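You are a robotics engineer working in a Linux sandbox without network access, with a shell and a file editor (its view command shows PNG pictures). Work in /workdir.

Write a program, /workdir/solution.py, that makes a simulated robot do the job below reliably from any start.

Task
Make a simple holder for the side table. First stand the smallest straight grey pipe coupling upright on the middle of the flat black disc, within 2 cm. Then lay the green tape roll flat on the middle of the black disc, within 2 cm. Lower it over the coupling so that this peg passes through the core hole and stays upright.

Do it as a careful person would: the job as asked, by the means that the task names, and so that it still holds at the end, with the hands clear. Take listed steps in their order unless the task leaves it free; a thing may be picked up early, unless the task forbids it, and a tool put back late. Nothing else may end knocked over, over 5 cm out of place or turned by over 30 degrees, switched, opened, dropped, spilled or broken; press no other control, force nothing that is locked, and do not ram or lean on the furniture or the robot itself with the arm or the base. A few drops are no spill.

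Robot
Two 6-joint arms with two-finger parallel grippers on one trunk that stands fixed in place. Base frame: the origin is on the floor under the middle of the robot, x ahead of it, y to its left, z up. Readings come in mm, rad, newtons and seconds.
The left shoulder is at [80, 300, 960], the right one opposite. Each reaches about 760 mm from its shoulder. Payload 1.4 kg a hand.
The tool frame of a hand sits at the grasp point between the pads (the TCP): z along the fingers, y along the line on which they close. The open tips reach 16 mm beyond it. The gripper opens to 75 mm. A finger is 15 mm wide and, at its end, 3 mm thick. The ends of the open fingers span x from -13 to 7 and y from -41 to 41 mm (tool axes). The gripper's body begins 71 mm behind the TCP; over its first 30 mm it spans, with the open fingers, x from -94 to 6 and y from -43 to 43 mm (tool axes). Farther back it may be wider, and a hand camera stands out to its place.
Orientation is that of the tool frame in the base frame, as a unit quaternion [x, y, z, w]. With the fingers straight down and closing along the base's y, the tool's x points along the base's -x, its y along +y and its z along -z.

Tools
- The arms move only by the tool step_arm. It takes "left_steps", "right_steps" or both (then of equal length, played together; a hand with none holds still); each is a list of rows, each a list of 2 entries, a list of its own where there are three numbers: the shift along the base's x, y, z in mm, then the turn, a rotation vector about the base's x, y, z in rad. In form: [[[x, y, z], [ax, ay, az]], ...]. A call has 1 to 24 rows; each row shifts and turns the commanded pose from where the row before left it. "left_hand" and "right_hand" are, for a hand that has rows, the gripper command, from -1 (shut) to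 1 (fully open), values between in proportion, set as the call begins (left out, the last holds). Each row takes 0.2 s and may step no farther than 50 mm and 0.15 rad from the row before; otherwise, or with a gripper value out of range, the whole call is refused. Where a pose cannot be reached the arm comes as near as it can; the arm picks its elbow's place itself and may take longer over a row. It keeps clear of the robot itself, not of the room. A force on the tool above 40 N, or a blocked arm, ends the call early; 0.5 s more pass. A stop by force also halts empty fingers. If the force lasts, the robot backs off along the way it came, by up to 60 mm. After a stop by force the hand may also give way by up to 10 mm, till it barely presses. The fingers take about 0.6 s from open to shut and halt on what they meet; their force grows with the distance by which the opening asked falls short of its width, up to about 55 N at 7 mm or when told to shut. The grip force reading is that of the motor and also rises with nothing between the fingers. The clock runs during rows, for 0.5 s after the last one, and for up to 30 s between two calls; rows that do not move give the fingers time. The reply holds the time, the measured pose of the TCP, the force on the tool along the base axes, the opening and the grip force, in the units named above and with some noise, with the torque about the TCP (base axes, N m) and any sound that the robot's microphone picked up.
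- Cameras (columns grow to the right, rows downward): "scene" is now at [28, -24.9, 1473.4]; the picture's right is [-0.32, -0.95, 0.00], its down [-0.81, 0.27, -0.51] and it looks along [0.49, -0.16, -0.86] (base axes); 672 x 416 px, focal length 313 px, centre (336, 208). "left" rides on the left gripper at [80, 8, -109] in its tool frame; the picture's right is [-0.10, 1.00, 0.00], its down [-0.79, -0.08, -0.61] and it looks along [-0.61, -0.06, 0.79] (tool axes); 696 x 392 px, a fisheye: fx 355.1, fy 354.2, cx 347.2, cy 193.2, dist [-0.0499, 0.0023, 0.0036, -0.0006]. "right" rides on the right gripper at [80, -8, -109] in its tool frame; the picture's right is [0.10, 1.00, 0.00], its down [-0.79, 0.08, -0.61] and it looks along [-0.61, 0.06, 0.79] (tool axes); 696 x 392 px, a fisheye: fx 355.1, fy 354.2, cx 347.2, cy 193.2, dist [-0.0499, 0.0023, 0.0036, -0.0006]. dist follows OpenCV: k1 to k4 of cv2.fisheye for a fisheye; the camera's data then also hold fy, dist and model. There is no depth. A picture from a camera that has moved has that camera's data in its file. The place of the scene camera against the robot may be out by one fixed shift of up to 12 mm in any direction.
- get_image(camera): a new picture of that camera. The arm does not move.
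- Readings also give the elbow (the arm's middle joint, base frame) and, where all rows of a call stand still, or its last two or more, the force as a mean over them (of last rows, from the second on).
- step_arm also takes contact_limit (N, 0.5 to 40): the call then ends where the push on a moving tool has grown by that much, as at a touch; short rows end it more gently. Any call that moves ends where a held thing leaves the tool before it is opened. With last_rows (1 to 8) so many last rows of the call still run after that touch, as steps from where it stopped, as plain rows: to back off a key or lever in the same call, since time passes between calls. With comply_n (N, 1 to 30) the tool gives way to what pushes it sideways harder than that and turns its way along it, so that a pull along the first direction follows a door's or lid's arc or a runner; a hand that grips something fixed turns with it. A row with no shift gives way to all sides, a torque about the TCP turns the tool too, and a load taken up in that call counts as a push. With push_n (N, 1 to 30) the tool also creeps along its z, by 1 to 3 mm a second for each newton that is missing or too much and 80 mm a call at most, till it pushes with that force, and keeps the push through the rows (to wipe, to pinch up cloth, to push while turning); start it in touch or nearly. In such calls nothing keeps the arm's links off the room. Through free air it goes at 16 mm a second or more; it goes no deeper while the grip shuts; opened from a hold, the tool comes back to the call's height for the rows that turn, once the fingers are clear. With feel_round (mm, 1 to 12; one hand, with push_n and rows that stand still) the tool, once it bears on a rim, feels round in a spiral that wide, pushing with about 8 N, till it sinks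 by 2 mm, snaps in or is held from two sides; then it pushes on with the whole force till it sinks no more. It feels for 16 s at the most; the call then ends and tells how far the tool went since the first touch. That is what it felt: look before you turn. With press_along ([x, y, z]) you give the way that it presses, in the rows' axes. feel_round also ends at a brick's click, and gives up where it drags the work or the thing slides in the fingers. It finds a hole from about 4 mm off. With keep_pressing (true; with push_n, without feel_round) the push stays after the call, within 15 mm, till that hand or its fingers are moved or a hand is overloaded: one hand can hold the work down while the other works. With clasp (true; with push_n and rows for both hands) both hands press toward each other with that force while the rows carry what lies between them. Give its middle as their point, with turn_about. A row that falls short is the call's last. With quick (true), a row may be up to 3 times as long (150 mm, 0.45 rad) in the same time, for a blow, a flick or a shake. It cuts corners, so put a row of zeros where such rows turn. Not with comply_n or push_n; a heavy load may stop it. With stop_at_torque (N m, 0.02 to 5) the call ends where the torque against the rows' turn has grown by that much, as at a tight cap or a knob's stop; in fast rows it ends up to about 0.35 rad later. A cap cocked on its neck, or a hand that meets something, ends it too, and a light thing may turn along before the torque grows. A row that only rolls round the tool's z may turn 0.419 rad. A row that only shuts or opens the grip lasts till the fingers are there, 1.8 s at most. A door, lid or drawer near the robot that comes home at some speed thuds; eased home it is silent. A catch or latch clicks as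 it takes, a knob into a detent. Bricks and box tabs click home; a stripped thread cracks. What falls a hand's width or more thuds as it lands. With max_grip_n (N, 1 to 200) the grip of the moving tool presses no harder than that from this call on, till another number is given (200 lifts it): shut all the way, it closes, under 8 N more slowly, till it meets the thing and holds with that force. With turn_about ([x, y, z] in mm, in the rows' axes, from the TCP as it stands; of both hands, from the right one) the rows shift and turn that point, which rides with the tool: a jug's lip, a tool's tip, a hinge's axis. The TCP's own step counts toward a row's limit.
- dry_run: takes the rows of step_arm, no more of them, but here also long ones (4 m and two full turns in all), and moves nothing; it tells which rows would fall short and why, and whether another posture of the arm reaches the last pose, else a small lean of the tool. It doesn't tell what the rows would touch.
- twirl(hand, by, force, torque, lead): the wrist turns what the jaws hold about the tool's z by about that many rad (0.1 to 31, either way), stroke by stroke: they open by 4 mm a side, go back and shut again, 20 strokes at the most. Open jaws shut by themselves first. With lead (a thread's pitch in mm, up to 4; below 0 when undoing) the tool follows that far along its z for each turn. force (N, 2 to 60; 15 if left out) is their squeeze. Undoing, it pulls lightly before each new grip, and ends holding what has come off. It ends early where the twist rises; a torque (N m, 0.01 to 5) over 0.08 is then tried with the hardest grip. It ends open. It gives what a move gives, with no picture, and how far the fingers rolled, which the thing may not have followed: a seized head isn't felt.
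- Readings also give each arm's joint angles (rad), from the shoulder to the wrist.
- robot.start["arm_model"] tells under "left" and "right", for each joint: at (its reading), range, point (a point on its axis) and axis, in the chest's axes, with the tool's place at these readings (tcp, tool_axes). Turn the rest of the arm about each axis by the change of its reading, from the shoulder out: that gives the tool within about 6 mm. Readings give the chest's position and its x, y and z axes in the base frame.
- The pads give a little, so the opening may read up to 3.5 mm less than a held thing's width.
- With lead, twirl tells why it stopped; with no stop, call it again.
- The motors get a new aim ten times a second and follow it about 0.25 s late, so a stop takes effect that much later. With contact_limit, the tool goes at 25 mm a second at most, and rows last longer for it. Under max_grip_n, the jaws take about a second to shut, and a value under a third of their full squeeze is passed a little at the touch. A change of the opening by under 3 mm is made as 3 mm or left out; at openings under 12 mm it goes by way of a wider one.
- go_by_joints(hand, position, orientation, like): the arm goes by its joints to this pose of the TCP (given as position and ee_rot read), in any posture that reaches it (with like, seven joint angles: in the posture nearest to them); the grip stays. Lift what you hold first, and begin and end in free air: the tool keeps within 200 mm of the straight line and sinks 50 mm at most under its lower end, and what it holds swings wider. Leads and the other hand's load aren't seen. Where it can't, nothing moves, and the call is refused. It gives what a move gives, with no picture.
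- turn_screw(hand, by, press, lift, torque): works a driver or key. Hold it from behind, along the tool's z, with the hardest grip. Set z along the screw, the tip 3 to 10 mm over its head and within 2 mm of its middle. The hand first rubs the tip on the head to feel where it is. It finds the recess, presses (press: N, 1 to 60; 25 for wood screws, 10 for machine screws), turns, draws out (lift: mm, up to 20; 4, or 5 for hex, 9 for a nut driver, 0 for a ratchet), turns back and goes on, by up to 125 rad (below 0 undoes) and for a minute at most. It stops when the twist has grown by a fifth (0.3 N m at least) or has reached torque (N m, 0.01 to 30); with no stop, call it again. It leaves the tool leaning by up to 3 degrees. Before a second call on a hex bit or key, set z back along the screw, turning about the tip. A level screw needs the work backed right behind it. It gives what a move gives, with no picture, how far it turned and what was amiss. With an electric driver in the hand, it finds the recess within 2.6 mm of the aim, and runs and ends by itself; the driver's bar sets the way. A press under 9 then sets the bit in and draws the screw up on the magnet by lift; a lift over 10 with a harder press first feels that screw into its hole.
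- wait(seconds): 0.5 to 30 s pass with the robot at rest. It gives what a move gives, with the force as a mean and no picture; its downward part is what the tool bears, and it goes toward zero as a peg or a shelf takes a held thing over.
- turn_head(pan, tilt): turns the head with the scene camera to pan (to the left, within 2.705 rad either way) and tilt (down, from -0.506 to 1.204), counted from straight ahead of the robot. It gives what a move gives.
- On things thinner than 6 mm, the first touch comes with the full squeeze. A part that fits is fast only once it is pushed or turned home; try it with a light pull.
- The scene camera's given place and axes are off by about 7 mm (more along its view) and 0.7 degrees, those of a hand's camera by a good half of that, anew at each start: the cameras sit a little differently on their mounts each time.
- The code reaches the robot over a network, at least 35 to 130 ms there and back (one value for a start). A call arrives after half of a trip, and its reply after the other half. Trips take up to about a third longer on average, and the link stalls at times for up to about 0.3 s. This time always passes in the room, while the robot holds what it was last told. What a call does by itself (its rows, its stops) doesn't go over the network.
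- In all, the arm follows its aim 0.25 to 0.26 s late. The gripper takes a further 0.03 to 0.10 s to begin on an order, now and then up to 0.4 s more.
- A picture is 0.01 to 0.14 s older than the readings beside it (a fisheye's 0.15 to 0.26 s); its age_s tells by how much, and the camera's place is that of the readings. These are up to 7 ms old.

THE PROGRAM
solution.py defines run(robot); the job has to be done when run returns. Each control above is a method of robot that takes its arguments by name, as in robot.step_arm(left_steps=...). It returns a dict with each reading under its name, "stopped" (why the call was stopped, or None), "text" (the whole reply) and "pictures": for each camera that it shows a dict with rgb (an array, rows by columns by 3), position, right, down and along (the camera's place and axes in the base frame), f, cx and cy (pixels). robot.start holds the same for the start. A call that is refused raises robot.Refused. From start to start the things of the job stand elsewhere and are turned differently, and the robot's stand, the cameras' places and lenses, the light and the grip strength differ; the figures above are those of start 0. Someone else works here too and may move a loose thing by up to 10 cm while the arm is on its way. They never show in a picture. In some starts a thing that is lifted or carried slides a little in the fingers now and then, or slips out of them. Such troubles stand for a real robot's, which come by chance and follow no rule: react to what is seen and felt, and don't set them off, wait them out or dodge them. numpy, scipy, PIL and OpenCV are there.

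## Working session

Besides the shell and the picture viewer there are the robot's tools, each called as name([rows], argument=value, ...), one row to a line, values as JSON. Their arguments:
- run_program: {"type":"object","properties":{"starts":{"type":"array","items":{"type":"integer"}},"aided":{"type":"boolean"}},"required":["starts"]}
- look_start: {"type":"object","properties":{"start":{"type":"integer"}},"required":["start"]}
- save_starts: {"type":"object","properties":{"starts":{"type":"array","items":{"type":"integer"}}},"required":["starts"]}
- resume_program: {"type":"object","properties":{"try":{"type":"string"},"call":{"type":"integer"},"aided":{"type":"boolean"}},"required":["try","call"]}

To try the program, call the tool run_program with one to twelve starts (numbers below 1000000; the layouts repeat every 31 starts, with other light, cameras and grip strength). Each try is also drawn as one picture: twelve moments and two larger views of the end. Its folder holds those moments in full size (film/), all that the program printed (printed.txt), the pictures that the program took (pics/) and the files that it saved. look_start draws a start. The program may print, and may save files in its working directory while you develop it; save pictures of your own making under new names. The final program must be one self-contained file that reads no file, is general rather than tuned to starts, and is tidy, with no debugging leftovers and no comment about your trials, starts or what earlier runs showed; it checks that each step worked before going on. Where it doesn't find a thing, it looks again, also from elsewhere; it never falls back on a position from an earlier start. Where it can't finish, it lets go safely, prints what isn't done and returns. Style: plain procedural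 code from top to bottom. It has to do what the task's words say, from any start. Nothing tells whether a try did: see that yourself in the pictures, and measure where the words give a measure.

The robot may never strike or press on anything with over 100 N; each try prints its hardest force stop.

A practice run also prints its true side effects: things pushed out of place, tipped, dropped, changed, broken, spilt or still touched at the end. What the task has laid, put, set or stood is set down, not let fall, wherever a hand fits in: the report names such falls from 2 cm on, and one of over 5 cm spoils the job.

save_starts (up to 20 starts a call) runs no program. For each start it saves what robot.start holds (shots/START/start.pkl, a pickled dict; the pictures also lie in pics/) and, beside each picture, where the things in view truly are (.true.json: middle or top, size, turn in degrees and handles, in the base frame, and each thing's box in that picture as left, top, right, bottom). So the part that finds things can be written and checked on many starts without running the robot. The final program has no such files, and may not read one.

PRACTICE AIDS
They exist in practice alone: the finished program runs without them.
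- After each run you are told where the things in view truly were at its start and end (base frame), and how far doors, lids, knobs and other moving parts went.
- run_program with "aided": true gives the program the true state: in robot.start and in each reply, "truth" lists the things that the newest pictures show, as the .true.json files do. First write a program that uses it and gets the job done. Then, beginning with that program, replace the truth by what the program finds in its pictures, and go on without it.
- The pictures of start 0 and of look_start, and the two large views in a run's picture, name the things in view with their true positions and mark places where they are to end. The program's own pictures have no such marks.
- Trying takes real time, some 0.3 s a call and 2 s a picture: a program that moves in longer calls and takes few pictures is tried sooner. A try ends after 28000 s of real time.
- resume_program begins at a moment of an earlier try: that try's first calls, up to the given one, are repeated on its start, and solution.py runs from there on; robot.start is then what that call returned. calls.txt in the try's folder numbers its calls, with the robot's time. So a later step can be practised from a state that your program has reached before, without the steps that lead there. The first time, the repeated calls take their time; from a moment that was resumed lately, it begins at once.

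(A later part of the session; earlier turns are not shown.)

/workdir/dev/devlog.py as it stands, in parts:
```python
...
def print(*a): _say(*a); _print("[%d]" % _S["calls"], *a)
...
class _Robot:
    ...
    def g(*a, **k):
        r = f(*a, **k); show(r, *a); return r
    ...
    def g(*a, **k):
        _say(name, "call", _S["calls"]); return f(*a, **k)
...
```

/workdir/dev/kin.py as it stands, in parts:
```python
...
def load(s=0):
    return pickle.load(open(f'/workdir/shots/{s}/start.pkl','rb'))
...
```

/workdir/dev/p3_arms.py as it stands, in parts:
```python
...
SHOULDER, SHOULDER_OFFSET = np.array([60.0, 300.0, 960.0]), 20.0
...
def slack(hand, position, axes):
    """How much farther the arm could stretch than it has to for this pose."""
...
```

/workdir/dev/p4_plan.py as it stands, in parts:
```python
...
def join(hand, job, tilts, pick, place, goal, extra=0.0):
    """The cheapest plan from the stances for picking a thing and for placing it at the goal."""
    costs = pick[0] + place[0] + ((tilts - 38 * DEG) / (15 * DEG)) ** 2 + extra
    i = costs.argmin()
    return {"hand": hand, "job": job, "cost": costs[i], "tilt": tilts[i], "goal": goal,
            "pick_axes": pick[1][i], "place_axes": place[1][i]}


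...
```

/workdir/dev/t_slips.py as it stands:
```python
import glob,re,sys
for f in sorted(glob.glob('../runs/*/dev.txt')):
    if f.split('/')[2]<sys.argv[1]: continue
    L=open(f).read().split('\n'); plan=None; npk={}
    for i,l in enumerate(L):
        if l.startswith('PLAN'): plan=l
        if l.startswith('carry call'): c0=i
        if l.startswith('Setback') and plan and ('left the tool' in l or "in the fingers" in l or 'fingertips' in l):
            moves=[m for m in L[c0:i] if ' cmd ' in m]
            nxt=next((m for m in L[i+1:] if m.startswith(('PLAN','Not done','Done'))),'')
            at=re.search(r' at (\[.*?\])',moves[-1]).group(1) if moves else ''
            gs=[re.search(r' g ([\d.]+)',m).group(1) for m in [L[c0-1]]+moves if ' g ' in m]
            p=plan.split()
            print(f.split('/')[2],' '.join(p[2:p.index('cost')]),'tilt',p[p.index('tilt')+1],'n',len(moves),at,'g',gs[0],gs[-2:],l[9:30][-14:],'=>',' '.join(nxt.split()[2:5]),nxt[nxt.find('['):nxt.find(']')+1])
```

```bash
cd /workdir/runs; awk '/PLAN left stand/{n++} n>=2' 022_start204/dev.txt | grep -v "^scene\|inspected\| disc foot\|share 0\.[0-3]" | cut -c1-200 | sed -n '12,140p'
```

```text
  pic 12 peg foot [528.9  61.5 870.2] moved [1.1 0.5 0.1] lean [ 1.2 -0.5] share 1.00 72
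    54 t81 l cmd [ -0.5   1.5 -13.6]  at [525.5, 63.6, 908.7] F [ 0. -1.  2.] g 52.0 
    55 t82 l cmd [-2.5  1.1 -4.8]  at [523.3, 65.2, 902.9] F [-0. -0.  2.] g 52.0 
  pic 13 peg foot [528.3  61.4 869.8] moved [-0.6 -0.1 -0.4] lean [ 1.2 -0.5] share 1.00 72
    58 t86 l cmd [0. 0. 0.]  at [523.3, 65.4, 902.7] F [-1. -0.  1.] g 28.9 
carry call 58
    59 t87 l cmd [ 0.   0.  25.4]  at [519.9, 66.9, 912.4] F [ 2. -1. -3.] g 28.9 
    60 t88 l cmd [ 3.7 -0.8 15.7] [-1.8 -0.9  0. ] at [523.0, 65.7, 928.2] F [ 0. -0. -3.] g 28.9 
  pic 14 peg foot [526.   64.4 894.8] moved [-2.5  1.8 -0.7] lean [-0.  -0.3] share 0.74 53
  load in tool [28.6  0.8 18.1] [-89.   -1.5 -45.5] slack 198 tilt 63.3
    63 t92 l cmd [106.3  14.5   0.4] [-0.   0.3  8.6] at [631.8, 77.9, 944.9] F [ 0.  0. -1.] g 0.0 stopped in row 6 (left hand): the held thing left the tool; the commanded pose is now the measured o
Setback: the left hand was stopped: stopped in row 6 (left hand): the held thing left the tool; the commanded pose is now the measured one.
recover call 63
let_go call 66
    67 t101 l cmd [0. 0. 0.]  at [631.9, 78.0, 944.8] F [-0. -1. -0.] g 51.9 
    68 t102 l cmd [ 0.  0. 12.]  at [630.0, 79.0, 943.4] F [-1. -0. -2.] g 51.9 
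    69 t103 l cmd [-32.8  12.2  40. ]  at [602.5, 89.8, 992.8] F [ 5. -2.  0.] g 51.9 
    70 t108 l cmd [-342.5  310.2    5.4] [-2.4 56.4 42.2] at [258.0, 399.7, 1001.1] F [-0. -1. -2.] g 51.9 
    77 t117 l cmd [ 262.5 -260.3   -2.9] [  1.3 -15.3 -45.6] at [519.6, 141.1, 1003.5] F [-7.  2. -3.] g 51.9 
    78 t119 l cmd [0. 0. 0.]  at [519.6, 140.7, 1002.9] F [-6.  1. -3.] g 74.9 
    81 t122 l cmd [-41.2  -6.4  -4.3] [ 0.2  0.5 -2.9] at [479.8, 135.9, 992.7] F [ 5. -1.  1.] g 74.9 
    82 t124 l cmd [0. 0. 0.]  at [479.7, 135.9, 992.6] F [ 5. -1.  2.] g 74.9 
  pic 19 fallen peg foot [659.9  90.6 875.9] moved [69.9  0.6 12.3] lean [-1.8  3.5] share 0.70 61 yaw 28
  pic 19 fallen peg foot [658.7  90.8 876.5] moved [68.7  0.8 12.9] lean [-2.3  3.9] share 0.72 63 yaw 28
  pic 19 fallen peg foot [658.5  91.1 876.5] moved [68.5  1.1 13. ] lean [-1.4  4.5] share 0.72 63 yaw 28
  pic 19 fallen peg foot [660.4  90.8 875.6] moved [70.4  0.8 12. ] lean [-0.7  3. ] share 0.70 61 yaw 29
  pic 19 fallen peg foot [659.7  91.1 875.9] moved [69.7  1.1 12.3] lean [0.2 4. ] share 0.70 61 yaw 29
PLAN left right fallen peg cost 22.8 tilt 54 [659.  91.] -> [550. 200.]
pick_up call 84
    85 t135 l cmd [ 71.9 -65.3   6. ] [  1.6 -31.1  47.9] at [550.1, 68.9, 1004.0] F [-4.  5. -3.] g 74.9 
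    86 t137 l cmd [0. 0. 0.]  at [550.3, 68.9, 1004.2] F [-1.  1. -0.] g 61.9 
    87 t139 l cmd [ 32.5 -17.8 -67.4]  at [580.0, 51.9, 937.4] F [-6.  4. -1.] g 61.9 
  pic 20 fallen peg foot [634.4  80.3 872. ] moved [-24.3 -10.5   8.4] lean [-3.5  6.1] share 0.66 58 yaw 28
    90 t142 l cmd [ 27.3  14.1 -14.2]  at [608.6, 65.4, 924.3] F [-7.  4. -0.] g 61.9 
  pic 21 fallen peg foot [652.9  89.8 871.7] moved [18.5  9.5 -0.3] lean [-3.5  6.1] share 0.47 30 yaw 28
Setback: the fallen peg isn't seen where it was.
    93 t144 l cmd [-36.8  15.7  74.3]  at [576.4, 82.1, 988.4] F [ 7. -4.  2.] g 61.9 
    94 t149 l cmd [-316.4  317.9   10.2] [-20.8  39.5  -0.1] at [257.9, 399.4, 1002.8] F [ 2. -1. -1.] g 61.9 
    101 t158 l cmd [ 262.3 -261.3   -4.2] [  1.1 -15.4 -46.4] at [519.3, 139.7, 1002.5] F [-7.  2. -3.] g 61.9 
    102 t160 l cmd [0. 0. 0.]  at [519.3, 139.6, 1002.6] F [-5.  2. -2.] g 74.9 
    105 t163 l cmd [-40.9  -5.4  -3.9] [ 0.4  0.6 -2.6] at [479.0, 134.7, 992.9] F [ 6. -2.  3.] g 74.9 
    106 t165 l cmd [0. 0. 0.]  at [478.9, 134.7, 992.8] F [ 5. -2.  1.] g 74.9 
  pic 26 fallen peg foot [655.   91.4 878. ] moved [65.   1.4 14.3] lean [-5.2  4.3] share 0.75 66 yaw 26
  pic 26 fallen peg foot [655.6  91.8 877.5] moved [65.6  1.8 13.9] lean [-2.9  5. ] share 0.76 67 yaw 27
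  pic 26 fallen peg foot [655.5  92.1 877.5] moved [65.5  2.1 13.9] lean [-1.6  5.6] share 0.76 67 yaw 27
  pic 26 fallen peg foot [655.   92.5 877.8] moved [65.   2.5 14.1] lean [-0.4  6. ] share 0.76 67 yaw 27
PLAN left right fallen peg cost 21.3 tilt 54 [656.  92.] -> [550. 200.]
pick_up call 108
    109 t176 l cmd [ 77.9 -65.9   5.9] [  1.4 -31.4  47.2] at [556.2, 67.6, 1005.3] F [-5.  6. -2.] g 74.9 
    110 t178 l cmd [0. 0. 0.]  at [556.5, 67.1, 1004.8] F [-4.  4. -1.] g 61.9 
    111 t179 l cmd [ 22.5 -13.5 -67.9]  at [578.8, 52.8, 941.3] F [-1.  0.  2.] g 61.9 
  pic 27 fallen peg foot [633.2  79.1 873. ] moved [-22.4 -12.7   9.4] lean [-3.4  6. ] share 0.65 57 yaw 27
    114 t182 l cmd [ 26.9  12.6 -16.9]  at [604.4, 66.4, 922.0] F [-6.  3. -1.] g 61.9 
  pic 28 fallen peg foot [652.2  89.4 871.5] moved [19.1 10.3 -1.6] lean [-3.4  6. ] share 0.53 34 yaw 27
    117 t184 l cmd [ 42.8  20.5 -15.5]  at [649.5, 86.3, 908.8] F [-8.  5. -1.] g 61.9 
    118 t186 l cmd [-2.2  0.6 -2.1] [ 0.1  1.8 -0.1] at [646.1, 86.7, 905.5] F [-13.   9.  -2.] g 61.9 
  pic 29 fallen peg foot [659.   94.3 871.4] moved [ 6.8  4.9 -0.1] lean [-3.4  6.1] share 0.45 29 yaw 27
Setback: the fallen peg isn't seen where it was.
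    121 t189 l cmd [-56.4  20.5  93. ]  at [592.0, 106.8, 985.9] F [ 6. -3.  2.] g 61.9 
    122 t193 l cmd [-332.   293.2   12.8] [-20.   37.9   1.2] at [260.5, 401.6, 1005.1] F [ 1. -1. -0.] g 61.9 
    129 t202 l cmd [ 261.1 -263.6   -6.4] [  0.8 -14.6 -46.4] at [519.3, 138.7, 1003.0] F [-5.  2. -3.] g 61.9 
    130 t204 l cmd [0. 0. 0.]  at [518.9, 137.7, 1003.3] F [-5.  2. -3.] g 74.9 
    133 t208 l cmd [-40.5  -3.5  -4.8] [ 0.3  0.3 -2.2] at [479.6, 135.1, 991.2] F [ 5. -1.  2.] g 74.9 
    134 t210 l cmd [0. 0. 0.]  at [479.6, 135.0, 991.2] F [ 4. -1.  2.] g 74.9 
  pic 34 fallen peg foot [661.   91.1 875.2] moved [71.   1.1 11.6] lean [-1.1  2.7] share 0.75 66 yaw 29
  pic 34 fallen peg foot [659.3  91.3 875.9] moved [69.3  1.3 12.4] lean [-2.2  3.6] share 0.72 63 yaw 29
  pic 34 fallen peg foot [659.2  91.5 876. ] moved [69.2  1.5 12.4] lean [-1.6  3.9] share 0.72 63 yaw 29
  pic 34 fallen peg foot [660.5  91.4 875.4] moved [70.5  1.4 11.9] lean [-0.6  2.6] share 0.76 67 yaw 30
PLAN left shift fallen peg cost 29.1 tilt 54 [661.  91.] -> [589. 150.]
pick_up call 136
    137 t222 l cmd [131.1  28.    7.3] [-20.1 -23.4 -37.4] at [610.5, 160.8, 1005.5] F [-6.  0. -1.] g 74.9 
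    138 t224 l cmd [0. 0. 0.]  at [609.8, 160.4, 1006.0] F [-2. -0. -0.] g 61.9 
    139 t225 l cmd [  7.6   5.  -69.3]  at [618.1, 164.7, 940.1] F [-0. -1.  1.] g 61.9 
  pic 35 fallen peg foot [669.1 102.2 875.9] moved [ 8.6 10.8 12.3] lean [ 1.  -0.1] share 0.83 60 yaw 30
    142 t228 l cmd [ 35.5 -36.2 -12.8]  at [654.7, 130.2, 927.1] F [-9.  1. -1.] g 61.9 
  pic 36 fallen peg foot [668.8  99.5 876.1] moved [-0.4 -2.7  0.2] lean [ 1.5 -1.2] share 1.00 72 yaw 31
    145 t230 l cmd [ 11.1 -25.8 -15.9]  at [665.5, 104.1, 911.0] F [-9.  2.  0.] g 61.9 
  pic 37 fallen peg foot [668.8  99.3 876.7] moved [ 0.  -0.1  0.6] lean [ 1.5 -1.1] share 0.99 71 yaw 32
    148 t233 l cmd [  0.5   0.1 -11.1] [0.4 1.5 0.6] at [666.6, 104.9, 898.7] F [-0.  0.  0.] g 61.9 
  pic 38 fallen peg foot [668.4  99.4 876.6] moved [-0.4  0.  -0.1] lean [ 1.5 -1.2] share 0.93 67 yaw 33
    151 t237 l cmd [0. 0. 0.]  at [665.6, 104.9, 898.4] F [-8.  1. -0.] g 38.9 
carry call 151
    152 t238 l cmd [-17.7   6.6  18.9] [-1.5  1.2  0. ] at [646.8, 110.0, 899.9] F [ 9. -2.  0.] g 38.9 
    153 t239 l cmd [ 1.6  1.2 17.5]  at [648.8, 112.0, 920.2] F [-3. -1. -2.] g 38.9 
  pic 39 fallen peg foot [651.5 107.1 899.6] moved [-0.1  0.6  1. ] lean [-0.7  1.7] share 0.85 61 yaw 32
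  load in tool [13.5  0.7 16.8] [-80.9  -1.3 -58.7] slack 19 tilt 53.9
    156 t245 l cmd [-63.   33.4  -4. ] [  2.1  -0.4 108.6] at [585.2, 146.5, 927.6] F [-6.  4. -2.] g 38.7 
    157 t246 l cmd [  0.5  -0.9 -11.2]  at [586.7, 145.4, 919.6] F [-0.  1.  1.] g 38.7 
  pic 40 fallen peg foot [590.5 149.3 898.1] moved [ 0.3 -0.4 -0.6] lean [-0.7 -1.1] share 0.67 48 yaw 140
  load in tool [14.   0.2 17.1] [-80.6  -0.  -59.2] slack 29 tilt 53.9
lower call 159
    160 t248 l cmd [-0.8  0.4 -3. ]  at [585.2, 145.6, 913.4] F [-2.  3.  1.] g 38.7 
    161 t249 l cmd [ 0.2  0.2 -3. ]  at [586.4, 145.2, 913.6] F [ 1. -0.  2.] g 38.7 
    162 t250 l cmd [-0.6  0.5 -3. ]  at [585.1, 146.0, 907.9] F [ 1. -0.  2.] g 38.7 
    163 t251 l cmd [ 0.3 -0.1 -3. ]  at [585.6, 145.6, 905.0] F [-3.  3.  1.] g 38.7 
    164 t251 l cmd [-0.1  0.2 -3. ]  at [585.6, 145.8, 902.4] F [ 1. -2.  0.] g 38.7 
    165 t252 l cmd [-0.1  0.1 -3. ]  at [585.4, 146.2, 899.9] F [ 1. -1.  2.] g 38.7 
    166 t253 l cmd [ 0.  -0.2 -3. ]  at [586.1, 145.4, 899.1] F [ 2. -2.  1.] g 38.7 
    167 t254 l cmd [-0.5  0.4 -3. ]  at [585.4, 146.0, 894.1] F [ 4. -2.  1.] g 38.7 
    168 t254 l cmd [ 0. -0. -3.]  at [585.9, 145.8, 892.6] F [-0. -0.  2.] g 38.7 
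    169 t255 l cmd [-0.3  0.1 -3. ]  at [584.8, 146.1, 888.7] F [ 2. -2.  1.] g 38.7 
    170 t256 l cmd [ 0.4 -0.1 -3. ]  at [585.5, 145.8, 887.4] F [-2.  3.  1.] g 38.7 
    171 t257 l cmd [-0.1  0.1 -3. ]  at [585.6, 145.6, 884.2] F [0. 1. 0.] g 38.7 
    172 t258 l cmd [-0.1  0.2 -3. ]  at [586.3, 145.5, 882.3] F [ 1. -1.  2.] g 38.7 
    173 t258 l cmd [-0.6  0.3 -3. ]  at [586.9, 146.7, 882.5] F [ 7. -6.  4.] g 38.7 
    174 t259 l cmd [-1.1 -0.6 -3. ]  at [586.7, 146.0, 881.9] F [ 3. -3.  4.] g 38.7 
    175 t260 l cmd [-1.  -0.1 -3. ]  at [586.5, 145.7, 881.9] F [ 3. -2.  5.] g 38.7 
    176 t261 l cmd [ 0.  0. -3.]  at [586.2, 144.8, 881.7] F [-1.  2.  6.] g 38.7 
    177 t262 l cmd [0.  0.  3.3]  at [586.3, 145.7, 882.0] F [ 3. -2.  4.] g 38.7 
let_go call 177
    178 t264 l cmd [0. 0. 0.]  at [586.5, 145.9, 883.0] F [1. 1. 1.] g 61.8 
    179 t265 l cmd [ 0.  0. 12.]  at [585.7, 145.4, 882.6] F [0. 1. 1.] g 61.8 
    180 t266 l cmd [-23.7 -25.7  40. ]  at [557.9, 122.4, 906.1] F [-4.  3. -2.] g 61.8 
    181 t268 l cmd [-37.7  13.4  92.4]  at [520.9, 135.3, 1000.3] F [ 2.  0. -2.] g 61.8 
    182 t272 l cmd [-260.9  264.7   -1.8] [-27.1  34.9 -20.9] at [259.6, 398.5, 1008.8] F [-2. -2. -2.] g 61.8 
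    185 t277 l cmd [ 264.3 -260.9  -10.3] [  1.1 -14.5 -46.9] at [525.3, 139.5, 1002.8] F [-7.  2. -4.] g 61.8 
    186 t279 l cmd [0. 0. 0.]  at [524.8, 138.5, 1002.5] F [-5.  2. -2.] g 74.8 
    189 t283 l cmd [-51.6  39.3  -4.2] [0.3 0.4 2.7] at [472.7, 174.8, 991.7] F [ 5. -2.  2.] g 74.8 
    190 t285 l cmd [0. 0. 0.]  at [472.8, 175.3, 991.7] F [ 4. -2.  1.] g 74.8 
  pic 43 fallen peg foot [611.  144.  853.6] moved [22.7  0.2 -9.8] lean [ 1.2 -2.1] share 0.62 55 yaw 133
  pic 43 fallen peg foot [610.6 143.6 853.5] moved [22.4 -0.2 -9.9] lean [-0.3 -0.6] share 0.64 56 yaw 133
  pic 43 fallen peg foot [610.7 143.7 853.5] moved [22.4 -0.1 -9.9] lean [-0.1 -0.8] share 0.64 56 yaw 133
  pic 43 fallen peg foot [609.7 143.8 854.1] moved [21.5  0.  -9.3] lean [0.2 0.3] share 0.61 54 yaw 134
  pic 43 fallen peg foot [609.6 143.7 854.1] moved [21.4 -0.1 -9.3] lean [-0.6  0.8] share 0.64 56 yaw 134
PLAN left right fallen peg cost 9.8 tilt 54 [611. 144.] -> [550. 200.]
pick_up call 192
    193 t291 l cmd [83.3 26.6  7.1] [-16.1 -25.9 -29.1] at [553.6, 202.3, 1005.5] F [-3. -0.  0.] g 74.8 
    194 t293 l cmd [0. 0. 0.]  at [553.9, 202.1, 1005.2] F [-1. -0.  1.] g 62.1 
    195 t294 l cmd [ -1.9   3.9 -68.6]  at [554.1, 206.4, 939.4] F [ 0. -1.  2.] g 62.1 
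```

```bash
cd /workdir/runs; awk '/PLAN left right fallen peg cost 9.8/{n++} n>=1' 022_start204/dev.txt | grep -v "^scene\|inspected\| disc foot\|share 0\.[0-3]" | cut -c1-190 | awk '!(/^  pic/ && $2==p){print} {if(/^  pic/)p=$2}' | sed -n '5,105p'; cd ../dev; python3 raw.py 022_start204:19 022_start204:20 022_start204:21 022_start204:43 022_start204:44 022_start204:45; cat raw.py
```

```text
    195 t294 l cmd [ -1.9   3.9 -68.6]  at [554.1, 206.4, 939.4] F [ 0. -1.  2.] g 62.1 
  pic 44 fallen peg foot [591.5 156.9 868. ] moved [-19.1  13.3   4.6] lean [0.8 0.6] share 0.56 49 yaw 134
    198 t297 l cmd [ 16.4 -27.4 -20.1]  at [567.0, 180.0, 915.1] F [-4.  0.  0.] g 62.1 
    199 t298 l cmd [ 3.6 -0.8  4.2]  at [573.8, 179.5, 921.2] F [-5.  2. -0.] g 62.1 
  pic 45 fallen peg foot [580.5 165.3 869. ] moved [-10.9   8.5   1. ] lean [0.9 0.7] share 0.50 44 yaw 137
Setback: the fallen peg isn't seen where it was.
    202 t300 l cmd [ 0.   0.  77.2]  at [574.0, 179.1, 985.0] F [-0.  0. -2.] g 62.1 
    203 t304 l cmd [-314.   220.9   13.4] [ 9.2 46.  69.5] at [264.1, 399.7, 1007.6] F [2. 0. 2.] g 62.1 
    206 t310 l cmd [ 257.8 -260.4   -9.2] [  0.6 -14.2 -45.1] at [518.3, 139.9, 1001.4] F [-6.  3. -3.] g 62.1 
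    207 t312 l cmd [0. 0. 0.]  at [518.4, 139.8, 1001.4] F [-3.  2.  0.] g 75.0 
    210 t316 l cmd [-44.1  36.   -3.2] [-0.4  0.4  1.6] at [474.5, 174.6, 992.4] F [ 3. -2.  1.] g 75.0 
    211 t317 l cmd [0. 0. 0.]  at [474.5, 174.7, 992.4] F [ 3. -2.  2.] g 75.0 
  pic 48 fallen peg foot [594.3 148.4 863.9] moved [5.  7.1 0.7] lean [ 0.1 -0.6] share 0.61 54 yaw 139
PLAN left right fallen peg cost 16.9 tilt 54 [594. 148.] -> [549. 200.]
pick_up call 213
    214 t323 l cmd [59.  25.9  5.8] [-14.9 -26.7 -23. ] at [532.6, 200.1, 997.7] F [ 2. -1.  1.] g 75.0 
    215 t325 l cmd [0. 0. 0.]  at [533.1, 200.1, 997.3] F [ 2. -1. -1.] g 62.0 
    216 t327 l cmd [ -3.7   4.1 -60.9]  at [530.6, 204.0, 944.4] F [4. 0. 2.] g 62.0 
  pic 49 fallen peg foot [592.8 154.1 867.5] moved [-1.3  5.8  4.3] lean [0.3 0.8] share 0.60 53 yaw 137
    219 t330 l cmd [ 39.  -30.2 -25.4]  at [565.9, 175.4, 915.9] F [-4.  1.  0.] g 62.0 
  pic 50 fallen peg foot [590.7 152.1 867.9] moved [-2.1 -2.   0.4] lean [1.6 2.1] share 0.73 64 yaw 135
    222 t332 l cmd [ 20.6 -19.6 -12.8]  at [585.9, 156.2, 902.1] F [-6.  2.  1.] g 62.0 
  pic 51 fallen peg foot [589.1 153.3 867.8] moved [-1.6  1.2 -0. ] lean [1.6 2.2] share 0.62 40 yaw 135
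    225 t334 l cmd [ -1.    0.7 -11.2]  at [590.7, 155.8, 897.8] F [1. 0. 2.] g 62.0 
    226 t335 l cmd [-5.9  1.2 -6.8]  at [583.1, 157.2, 885.1] F [ 4. -1.  2.] g 62.0 
    227 t336 l cmd [ 1.2 -0.2  4.2]  at [583.1, 157.3, 885.3] F [-2.  0. -2.] g 62.0 
    228 t337 l cmd [ 1.2 -0.2  4. ]  at [583.4, 157.1, 887.2] F [-1.  0. -2.] g 62.0 
    229 t338 l cmd [ 1.  -0.1  2.7]  at [584.1, 156.8, 889.0] F [-1.  0. -3.] g 62.0 
  pic 52 fallen peg foot [590.  152.1 868.4] moved [ 1.  -1.2  0.5] lean [1.6 2.2] share 0.86 55 yaw 135
    232 t343 l cmd [0. 0. 0.]  at [585.0, 157.2, 891.0] F [ 1.  0. -1.] g 30.6 
carry call 232
    233 t344 l cmd [-0.8  0.6 26.4] [-1.6 -2.2  0. ] at [585.3, 157.4, 914.1] F [ 5. -1.  0.] g 30.6 
  pic 53 fallen peg foot [588.6 151.1 891. ] moved [-2.9 -1.2 -0.8] lean [3.7 3.1] share 0.81 52 yaw 135
  load in tool [15.7 -2.8 18.3] [-87.8  -0.9 -47.8] slack 135 tilt 56.6
    236 t347 l cmd [-43.8  47.    3.8] [-2.1 -2.5 29.2] at [540.8, 204.7, 918.4] F [ 3. -0. -1.] g 30.6 
    237 t349 l cmd [ 0.   0.  79.8]  at [540.1, 205.0, 994.6] F [ 0.  1. -3.] g 30.6 
    238 t355 l cmd [-20.8   1.    3.6] [ 98.4  43.7 -79.4] at [520.8, 205.7, 1010.7] F [ 0. -1.  1.] g 0.0 stopped in row 23 (left hand): the held thing left the tool; the commanded pose is 
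Setback: the left hand was stopped: stopped in row 23 (left hand): the held thing left the tool; the commanded pose is now the measured one.
recover call 238
let_go call 241
    242 t363 l cmd [0. 0. 0.]  at [520.8, 205.7, 1010.6] F [ 1. -0.  1.] g 61.6 
    243 t364 l cmd [ 0.  0. 12.]  at [522.3, 205.4, 1017.5] F [ 1.  0. -0.] g 61.6 
    244 t365 l cmd [-17.6 -30.3  40. ]  at [522.3, 205.4, 1017.5] F [ 0. -0. -0.] g 61.6  left hand out of reach, approached as far as the arm can: row 1 (row 1: joint 4 at its end (1 is at 
    245 t370 l cmd [-262.3  194.6  -19.3] [-43.5 -39.  136.1] at [257.6, 400.8, 1000.6] F [3. 1. 2.] g 61.6 
    248 t375 l cmd [ 265.6 -262.8   -2.4] [  0.9 -15.7 -44.8] at [522.9, 139.9, 1001.7] F [-7.  2. -3.] g 61.6 
    249 t377 l cmd [0. 0. 0.]  at [523.0, 140.0, 1001.8] F [-4.  1. -1.] g 74.6 
    252 t382 l cmd [-128.4  182.7   -3. ] [ 0.5  0.7 22.2] at [395.1, 319.9, 993.8] F [ 4. -0.  1.] g 74.6 
    253 t384 l cmd [0. 0. 0.]  at [395.1, 319.9, 993.8] F [ 2. -0.  2.] g 74.6 
  pic 56 fallen peg foot [529.6 340.3 858.8] moved [15.3  9.6 -5. ] lean [3.2 0.8] share 0.67 48 yaw 83
PLAN left right fallen peg cost 13.6 tilt 54 [527. 340.] -> [547. 200.]
pick_up call 255
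    256 t391 l cmd [ 64.7 -54.2   4.9] [ 22.7 -23.2  78.7] at [450.2, 273.5, 997.7] F [-5.  4. -3.] g 74.6  left hand out of reach, approached as far as the arm can: row 14 (row 14: joint 4 
    257 t392 l cmd [ 9.5 -7.7  1. ] [ 2.8 -2.1  8.8] at [451.0, 273.7, 996.8] F [-4.  3. -1.] g 74.6  left hand out of reach, approached as far as the arm can: row 1 (row 1: joint 4 at its e
    258 t393 l cmd [ 6.1 -5.5  1.3] [ 2.5 -2.2  8.3] at [451.9, 273.5, 996.7] F [-1.  1.  0.] g 74.6  left hand out of reach, approached as far as the arm can: row 1 (row 1: joint 4 at its e
    259 t394 l cmd [ 5.5 -5.4  1.4] [ 2.5 -1.8  8.3] at [452.1, 273.9, 996.6] F [-1.  1.  0.] g 74.6  left hand out of reach, approached as far as the arm can: row 1 (row 1: joint 4 at its e
    260 t394 l cmd [ 5.3 -5.7  1.5] [ 2.6 -1.4  7.8] at [452.9, 274.3, 997.4] F [-1.  2.  0.] g 74.6  left hand out of reach, approached as far as the arm can: row 1 (row 1: joint 4 at its e
    261 t396 l cmd [0. 0. 0.]  at [453.0, 274.5, 995.8] F [ 1. -0.  1.] g 61.6 
Setback: the left hand can't reach far enough.
    262 t399 l cmd [-193.   125.5    2.9] [-34.   26.3 -48. ] at [260.4, 401.5, 995.4] F [ 1.  0. -0.] g 61.6 
    265 t405 l cmd [ 263.3 -263.9    3.3] [  0.3 -14.9 -45.7] at [524.5, 139.4, 1003.6] F [-4.  1. -0.] g 61.6 
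    266 t407 l cmd [0. 0. 0.]  at [524.3, 138.6, 1003.1] F [-6.  3. -2.] g 74.6 
    269 t412 l cmd [-128.1  184.9   -4.7] [ 0.2  0.4 23.2] at [395.5, 321.5, 993.9] F [4. 0. 1.] g 74.6 
    270 t414 l cmd [0. 0. 0.]  at [395.5, 321.5, 993.9] F [ 2. -0.  1.] g 74.6 
  pic 59 fallen peg foot [524.2 340.2 862.3] moved [ 8.3  8.3 -1.3] lean [5.2 0.2] share 0.76 55 yaw 85
PLAN left right fallen peg cost 13.6 tilt 54 [524. 340.] -> [547. 150.]
pick_up call 272
    273 t422 l cmd [ 62.1 -55.9   4.7] [ 22.7 -23.3  79.5] at [448.2, 274.7, 999.2] F [-4.  4. -2.] g 74.6  left hand out of reach, approached as far as the arm can: row 14 (row 14: joint 4 
    274 t422 l cmd [ 9.3 -9.1 -0.7] [ 2.8 -2.8  9.7] at [448.8, 274.5, 998.8] F [-4.  3. -2.] g 74.6  left hand out of reach, approached as far as the arm can: row 1 (row 1: joint 4 at its e
    275 t423 l cmd [ 6.1 -6.2 -0.2] [ 2.8 -2.4  9.1] at [449.7, 274.5, 998.8] F [ 2. -1.  2.] g 74.6  left hand out of reach, approached as far as the arm can: row 1 (row 1: joint 4 at its e
    276 t424 l cmd [ 5.5 -6.2 -0.2] [ 2.9 -2.1  9.2] at [449.0, 275.5, 997.2] F [-0. -1.  2.] g 74.6  left hand out of reach, approached as far as the arm can: row 1 (row 1: joint 4 at its e
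    277 t425 l cmd [ 6.  -6.9  0.9] [ 2.3 -2.   8.5] at [449.7, 275.3, 997.4] F [-3.  3. -1.] g 74.6  left hand out of reach, approached as far as the arm can: row 1 (row 1: joint 4 at its e
    278 t427 l cmd [0. 0. 0.]  at [449.8, 275.4, 995.3] F [ 0. -0.  2.] g 61.6 
Setback: the left hand can't reach far enough.
    279 t430 l cmd [-189.8  124.6    3.2] [-34.2  25.7 -47.4] at [261.1, 400.6, 996.8] F [-1. -2. -2.] g 61.6 
    282 t435 l cmd [ 260.7 -261.3    1.7] [  0.7 -15.  -45.9] at [522.8, 141.3, 1003.7] F [-7.  3. -3.] g 61.6 
    283 t437 l cmd [0. 0. 0.]  at [522.9, 141.5, 1003.8] F [-4.  2. -2.] g 74.6 
    286 t442 l cmd [-128.3  181.9   -4.9] [-0.2  0.8 22.9] at [395.1, 319.7, 994.8] F [ 2. -0.  1.] g 74.6 
    287 t444 l cmd [0. 0. 0.]  at [395.1, 319.7, 994.7] F [ 3. -0.  2.] g 74.6 
  pic 62 fallen peg foot [532.9 340.4 856.4] moved [18.6  8.7 -7.6] lean [2.1 0.7] share 0.79 57 yaw 83
PLAN left right fallen peg cost 13.6 tilt 54 [533. 340.] -> [548. 200.]
pick_up call 289
    290 t450 l cmd [ 67.8 -53.6   4.2] [ 22.2 -23.5  76.8] at [453.8, 273.2, 999.7] F [-3.  3.  0.] g 74.6  left hand out of reach, approached as far as the arm can: row 15 (row 15: joint 4 
    291 t451 l cmd [ 9.  -7.1 -0.8] [ 2.3 -1.7  6.7] at [454.8, 273.9, 998.6] F [-6.  4. -1.] g 74.6  left hand out of reach, approached as far as the arm can: row 1 (row 1: joint 4 at its e
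    292 t452 l cmd [ 5.6 -5.4  0.2] [ 1.9 -1.2  6.6] at [454.4, 274.4, 998.3] F [-6.  5. -2.] g 74.6  left hand out of reach, approached as far as the arm can: row 1 (row 1: joint 4 at its e
    293 t453 l cmd [ 5.9 -5.8  0.5] [ 1.9 -1.1  6. ] at [454.5, 274.2, 998.4] F [-3.  2.  1.] g 74.6  left hand out of reach, approached as far as the arm can: row 1 (row 1: joint 4 at its e
    294 t454 l cmd [ 5.8 -5.7  0.4] [ 1.9 -1.1  6.1] at [454.7, 274.4, 998.4] F [-2.  3. -1.] g 74.6  left hand out of reach, approached as far as the arm can: row 1 (row 1: joint 4 at its e
    295 t456 l cmd [0. 0. 0.]  at [455.0, 274.4, 998.3] F [-3.  2.  0.] g 61.6 
    296 t457 l cmd [ 66.9 -19.  -61.2] [ 3.4 -1.   5.8] at [471.6, 271.0, 979.5] F [ 1. -1.  0.] g 61.6  left hand out of reach, approached as far as the arm can: row 2 (row 2: joint 4 at it
    297 t457 l cmd [ 50.3 -15.6 -42.4] [ 2.6 -0.8  4.7] at [479.2, 269.2, 972.6] F [-4.  3. -1.] g 61.6  left hand out of reach, approached as far as the arm can: row 1 (row 1: joint 4 at it
    298 t458 l cmd [ 29.9  -9.6 -24.9] [ 2.3 -0.3  4.2] at [486.7, 267.7, 965.8] F [-2.  2.  1.] g 61.6  left hand out of reach, approached as far as the arm can: row 1 (row 1: joint 4 at it
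Setback: the left hand doesn't get to its place.
    299 t459 l cmd [ 0.   0.  33.1]  at [487.2, 268.2, 968.9] F [-4.  1. -1.] g 61.6  left hand out of reach, approached as far as the arm can: row 1 (row 1: joint 4 at its end (1 is at the 
    300 t460 l cmd [-0.5 -0.5 30. ]  at [486.8, 268.5, 970.4] F [-3.  1. -3.] g 61.6  left hand out of reach, approached as far as the arm can: row 1 (row 1: joint 4 at its end (1 is at the 
    301 t460 l cmd [-0.1 -0.6 20. ]  at [487.2, 269.9, 979.2] F [ 1. -1. -0.] g 61.6  left hand out of reach, approached as far as the arm can: row 1 (row 1: joint 4 at its end (1 is at the 
    302 t461 l cmd [-0.3 -1.5 13.8]  at [485.9, 270.6, 985.0] F [ 2. -1. -1.] g 61.6  left hand out of reach, approached as far as the arm can: row 1 (row 1: joint 4 at its end (1 is at the 
    303 t464 l cmd [-225.9  129.4   13.9] [-34.4  28.4 -48.9] at [259.4, 403.4, 1004.0] F [ 0. -1. -1.] g 61.6 
    306 t470 l cmd [ 263.7 -265.5   -5.1] [  0.9 -15.1 -46.3] at [523.7, 139.8, 1004.7] F [-6.  3. -3.] g 61.6 
    307 t472 l cmd [0. 0. 0.]  at [523.8, 139.8, 1004.8] F [-7.  3. -3.] g 74.6 
    310 t476 l cmd [-128.3  183.6   -6. ] [ 0.3  0.9 23.1] at [395.1, 320.4, 994.3] F [ 4. -0.  1.] g 74.6 
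    311 t478 l cmd [0. 0. 0.]  at [395.1, 320.4, 994.3] F [3. 0. 2.] g 74.6 
  pic 65 fallen peg foot [534.4 340.2 855.4] moved [19.2  8.5 -8.5] lean [1.5 0.6] share 0.72 52 yaw 82
# raw.py run:n ... -> /tmp/r.png whole pictures, upright, hidden part darkened
import sys
exec(open('/workdir/dev/replay.py').read().split("if __name__")[0])
ims=[]
for a in sys.argv[1:]:
    run,n=a.split(':');run=glob.glob('/workdir/runs/'+run)[0]
    for m,ss in pickle.load(open(run+'/log.pkl','rb'))['seeks']:
        if m==int(n):
            v=ss[-1]['view'];im=np.clip((v['lens']['rgb'][...,::-1]/255.)**.7*255,0,255).astype(np.uint8)
            c,_=cv2.findContours(v['hidden'],cv2.RETR_LIST,cv2.CHAIN_APPROX_NONE);cv2.drawContours(im,c,-1,(255,0,0),1)
            if ss[0]['truth']:
                q=project(v,np.array(ss[0]['truth']['centre'],float));cv2.circle(im,tuple(q.round().astype(int).tolist()),3,(0,0,255),-1)
            im=im[::-1,::-1].copy();cv2.putText(im,a,(5,20),0,.55,(255,255,0),1);ims.append(im)
while len(ims)%2: ims.append(ims[0]*0)
cv2.imwrite('/tmp/r.png',np.vstack([np.hstack(ims[i:i+2]) for i in range(0,len(ims),2)]))
```

View /tmp/r.png

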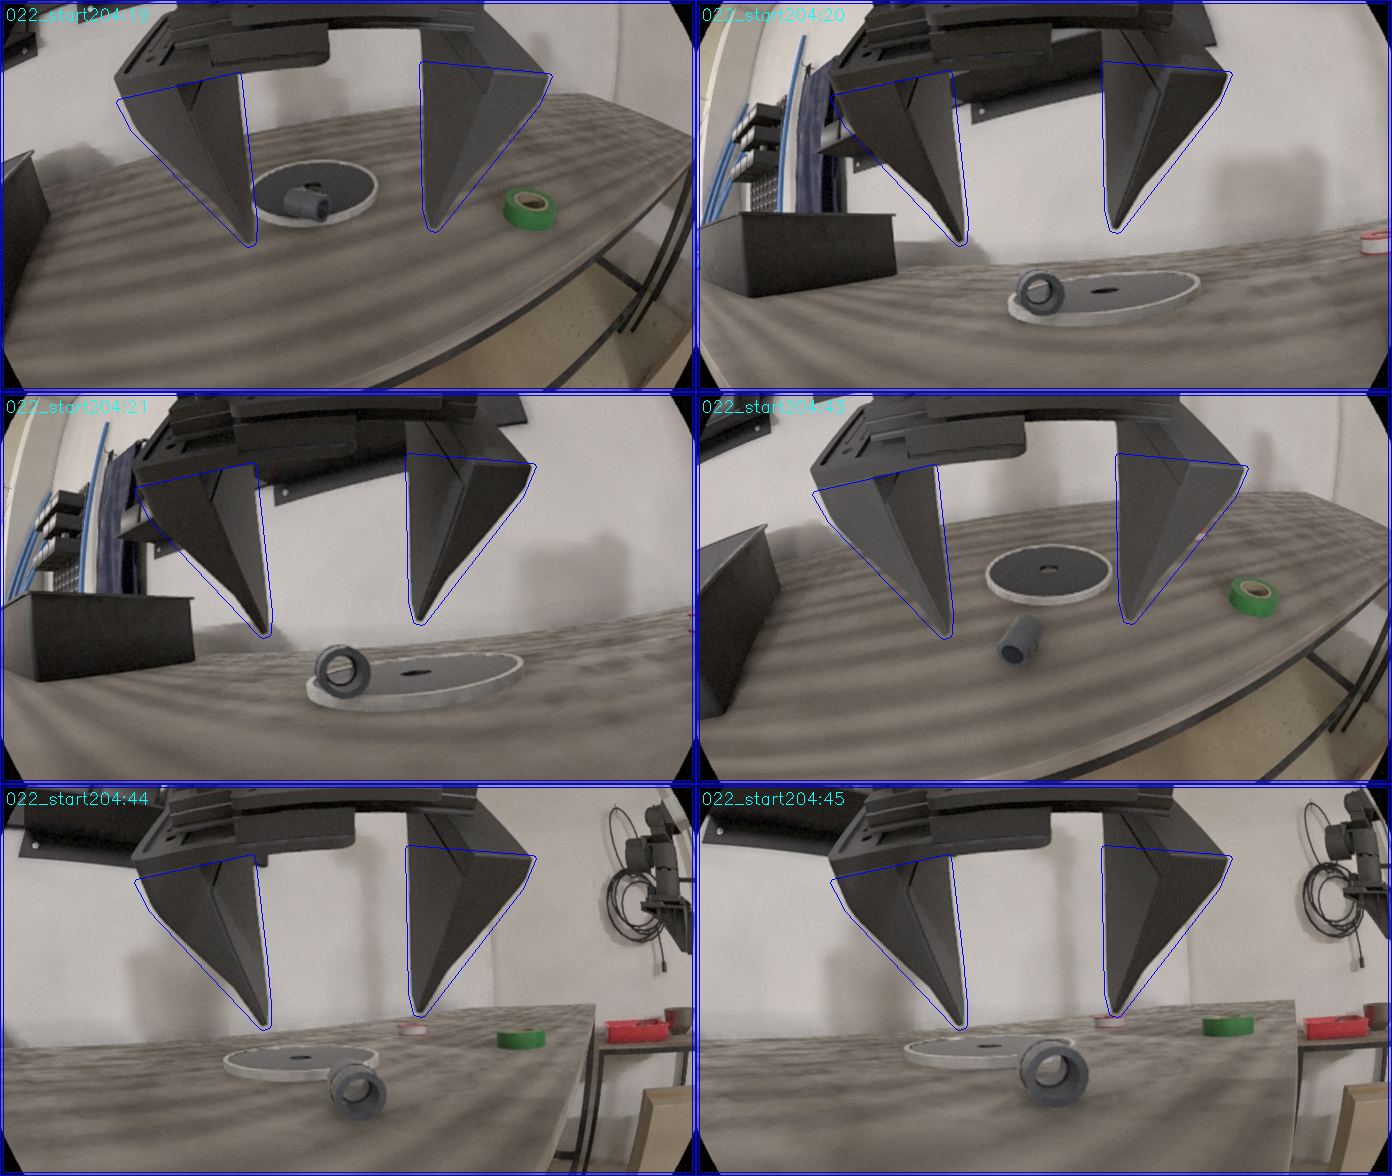

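```bash
cd /workdir/dev; cat > t_g.py <<'E'
import glob,re,numpy as np
for f in sorted(glob.glob('../runs/*/dev.txt')):
    if f.split('/')[2]<'011': continue
    L=open(f).read().split('\n'); on=False
    for i,l in enumerate(L):
        if l.startswith('PLAN'): plan=l; on=False
        if l.startswith('carry call'): on=True; gs=[float(re.search(r' g ([\d.]+)',L[i-1]).group(1))]; loads=[]
        if on and ' cmd ' in l: gs.append(float(re.search(r' g ([\d.]+)',l).group(1)))
        if on and l.startswith('  load in'): loads.append([float(x) for x in re.findall(r'-?\d+\.\d*',l)[:6]])
        if on and l.startswith(('let_go','Setback')):
            on=False; g=np.array(gs); h=g[g>15]; p=plan.split(); ld=np.array(loads)
            sl=(ld[-1]-ld[0]) if len(ld) else np.zeros(6)
            if 'roll' not in plan and (np.ptp(h)>0.8 or np.linalg.norm(sl[:3])>4):
                print(f.split('/')[2],' '.join(p[2:p.index('cost')]),p[p.index('tilt')+1],'g',h[0],h.min(),h.max(),'at move',np.argmax(abs(h-h[0])>.6),'/',len(g),'slide',sl.round().astype(int),l[:28])
E
python3 t_g.py; python3 t_slips.py 008 | grep "roll tilt" | awk '{print $1,$2,$5,"n",$7,$11,$12,$13,$14}'; python3 show.py 022_start204:20 022_start204:21 022_start204:29 022_start204:44 022_start204:45 022_start204:51 022_start204:19:"fallen peg" 022_start204:49 022_start204:52
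python3 - <<'E'
exec(open('/workdir/dev/replay.py').read().split("if __name__")[0])
import pickle
log=pickle.load(open('/workdir/runs/022_start204/log.pkl','rb'))['log']
hand={"shoulder":SHOULDER,"lean":np.eye(3)}
for i in (256,260,273,296,298,238,244):
    n,k,r=log[i-1]; ax=Rotation.from_quat(r['left_ee_rot']).as_matrix()
    print(i,r['left_position'],np.round(r['left_joint angles'],2).tolist(),'slack %.1f'%slack(hand,np.array(r['left_position']),ax),(ax[:,2]*100).round())
print([l for l in log[255][2]['text'].split('\n') if 'reach' in l])
d=pickle.load(open('/workdir/shots/0/start.pkl','rb'));print([j['range'] for j in d['arm_model']['left']['joints']] if 'joints' in d['arm_model']['left'] else d['arm_model']['left'])
E
```

```text
012_start30 right fallen peg 54 g 30.4 29.6 30.4 at move 5 / 22 slide [-19   2  11 133  -9 -40] let_go call 129
013_start30 stand peg 40 g 29.6 27.7 29.6 at move 3 / 19 slide [ 12  -1   4 -16   1  17] let_go call 65
013_start47 stand peg 58 g 29.8 28.9 29.8 at move 1 / 15 slide [ 0 -1  0  0  2  0] let_go call 64
013_start48 stand peg 40 g 29.3 28.1 29.3 at move 5 / 22 slide [ 2 -2 -1 -5  9  6] let_go call 67
013_start49 stand peg 62 g 29.8 28.6 29.8 at move 2 / 20 slide [ 0  0  0  3  1 -6] let_go call 64
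019_start23 stand peg 38 g 28.8 28.8 75.0 at move 7 / 10 slide [ 0  0  0  2  0 -2] Setback: injected drop.
019_start25 right fallen peg 54 g 29.9 29.4 29.9 at move 0 / 19 slide [-22   0   9 137   2 -38] let_go call 189
020_start25 stand peg 60 g 29.3 28.4 29.3 at move 4 / 24 slide [ 0  1  3  4 -4 -6] let_go call 73
022_start208 stand peg 48 g 30.1 26.8 30.1 at move 4 / 6 slide [0 0 0 0 0 0] Setback: the right hand was 
011_start7 shift 38 n 2 g 60.9 ['60.9', '1.0']
012_start25 thread 54 n 1 g 60.8 ['60.8', '25.9']
012_start25 thread 54 n 3 g 60.5 ['60.5', '33.2']
012_start28 shift 38 n 3 g 59.7 ['59.7', '0.0']
012_start28 thread 60 n 4 g 61.2 ['61.2', '31.9']
012_start28 thread 48 n 6 g 59.3 ['60.0', '0.0']
013_start44 thread 58 n 5 g 60.8 ['60.8', '19.0']
015_start58 thread 48 n 6 g 60.8 ['58.9', '32.0']
015_start59 shift 38 n 3 g 59.6 ['59.0', '4.4']
015_start59 shift 38 n 2 g 60.1 ['60.1', '33.0']
015_start59 thread 50 n 3 g 60.1 ['59.6', '19.8']
015_start59 thread 48 n 3 g 60.7 ['60.7', '20.2']
015_start59 thread 56 n 2 g 61.6 ['61.6', '0.0']
015_start62 thread 38 n 1 g 59.6 ['59.6', '2.1']
015_start62 thread 38 n 3 g 59.6 ['59.6', '0.0']
015_start62 thread 38 n 3 g 59.4 ['59.4', '37.2']
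018_start93 thread 38 n 3 g 59.7 ['59.7', '0.3']
019_start0 thread 58 n 3 g 61.1 ['61.1', '21.0']
019_start4 thread 50 n 2 g 61.1 ['61.1', '32.1']
020_start25 thread 54 n 3 g 61.0 ['61.0', '27.1']
256 [450.2, 273.5, 997.7] [0.34, 0.5, 0.0, 1.26, 1.52, 2.49, 1.71] slack 65.4 [ 19.  78. -60.]
260 [452.9, 274.3, 997.4] [0.34, 0.51, 0.0, 1.24, 1.53, 2.5, 1.76] slack 63.3 [ 19.  79. -59.]
273 [448.2, 274.7, 999.2] [0.34, 0.49, 0.0, 1.26, 1.52, 2.49, 1.7] slack 65.6 [ 19.  77. -60.]
296 [471.6, 271.0, 979.5] [0.34, 0.61, 0.0, 1.17, 1.53, 2.52, 1.78] slack 54.9 [ 18.  80. -57.]
298 [486.7, 267.7, 965.8] [0.34, 0.68, 0.0, 1.12, 1.52, 2.53, 1.82] slack 48.8 [ 18.  81. -56.]
238 [520.8, 205.7, 1010.7] [0.48, 0.75, 0.0, 0.86, 1.5, 2.14, -1.6] slack 24.6 [ 26.  47. -84.]
244 [522.3, 205.4, 1017.5] [0.47, 0.75, 0.0, 0.84, 1.52, 2.14, -1.6] slack 22.8 [ 27.  46. -84.]
['left hand out of reach, approached as far as the arm can: row 14 (row 14: joint 4 at its end (1 is at the shoulder); short by 5.0 mm and 0.052 rad)']
{'at': [0.00035, 0.4667, 0.0, 1.62682, 1.0465, 1.56416, -0.00436], 'range': [[-2.58309, 3.01942], [-1.53589, 2.05949], [0.0, 0.0], [0.03491, 3.05433], [-1.53589, 1.53589], [0.03491, 3.10669], [-2.05949, 2.05949]], 'point': [[60.0, 300.0, -40.9], [80.0, 300.0, 0.0], [80.0, 300.0, 0.0], [198.8, 299.9, 235.8], [441.0, 299.9, 165.5], [480.6, 299.9, 91.5], [441.2, 299.6, 56.2]], 'axis': [[0.0, 0.0, -1.0], [0.0003, 1.0, 0.0], [0.0, 0.0, 0.0], [0.0003, 1.0, 0.0], [0.0003, 1.0, 0.0], [1.0, -0.0003, 0.0017], [-0.0017, 0.0067, 1.0]], 'slides': [False, False, False, False, False, False, False], 'tcp': [397.4, 299.0, -74.9], 'tool_axes': [[-1.0, 0.0046, -0.0017], [0.0046, 1.0, -0.0067], [0.0017, -0.0067, -1.0]]}
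```

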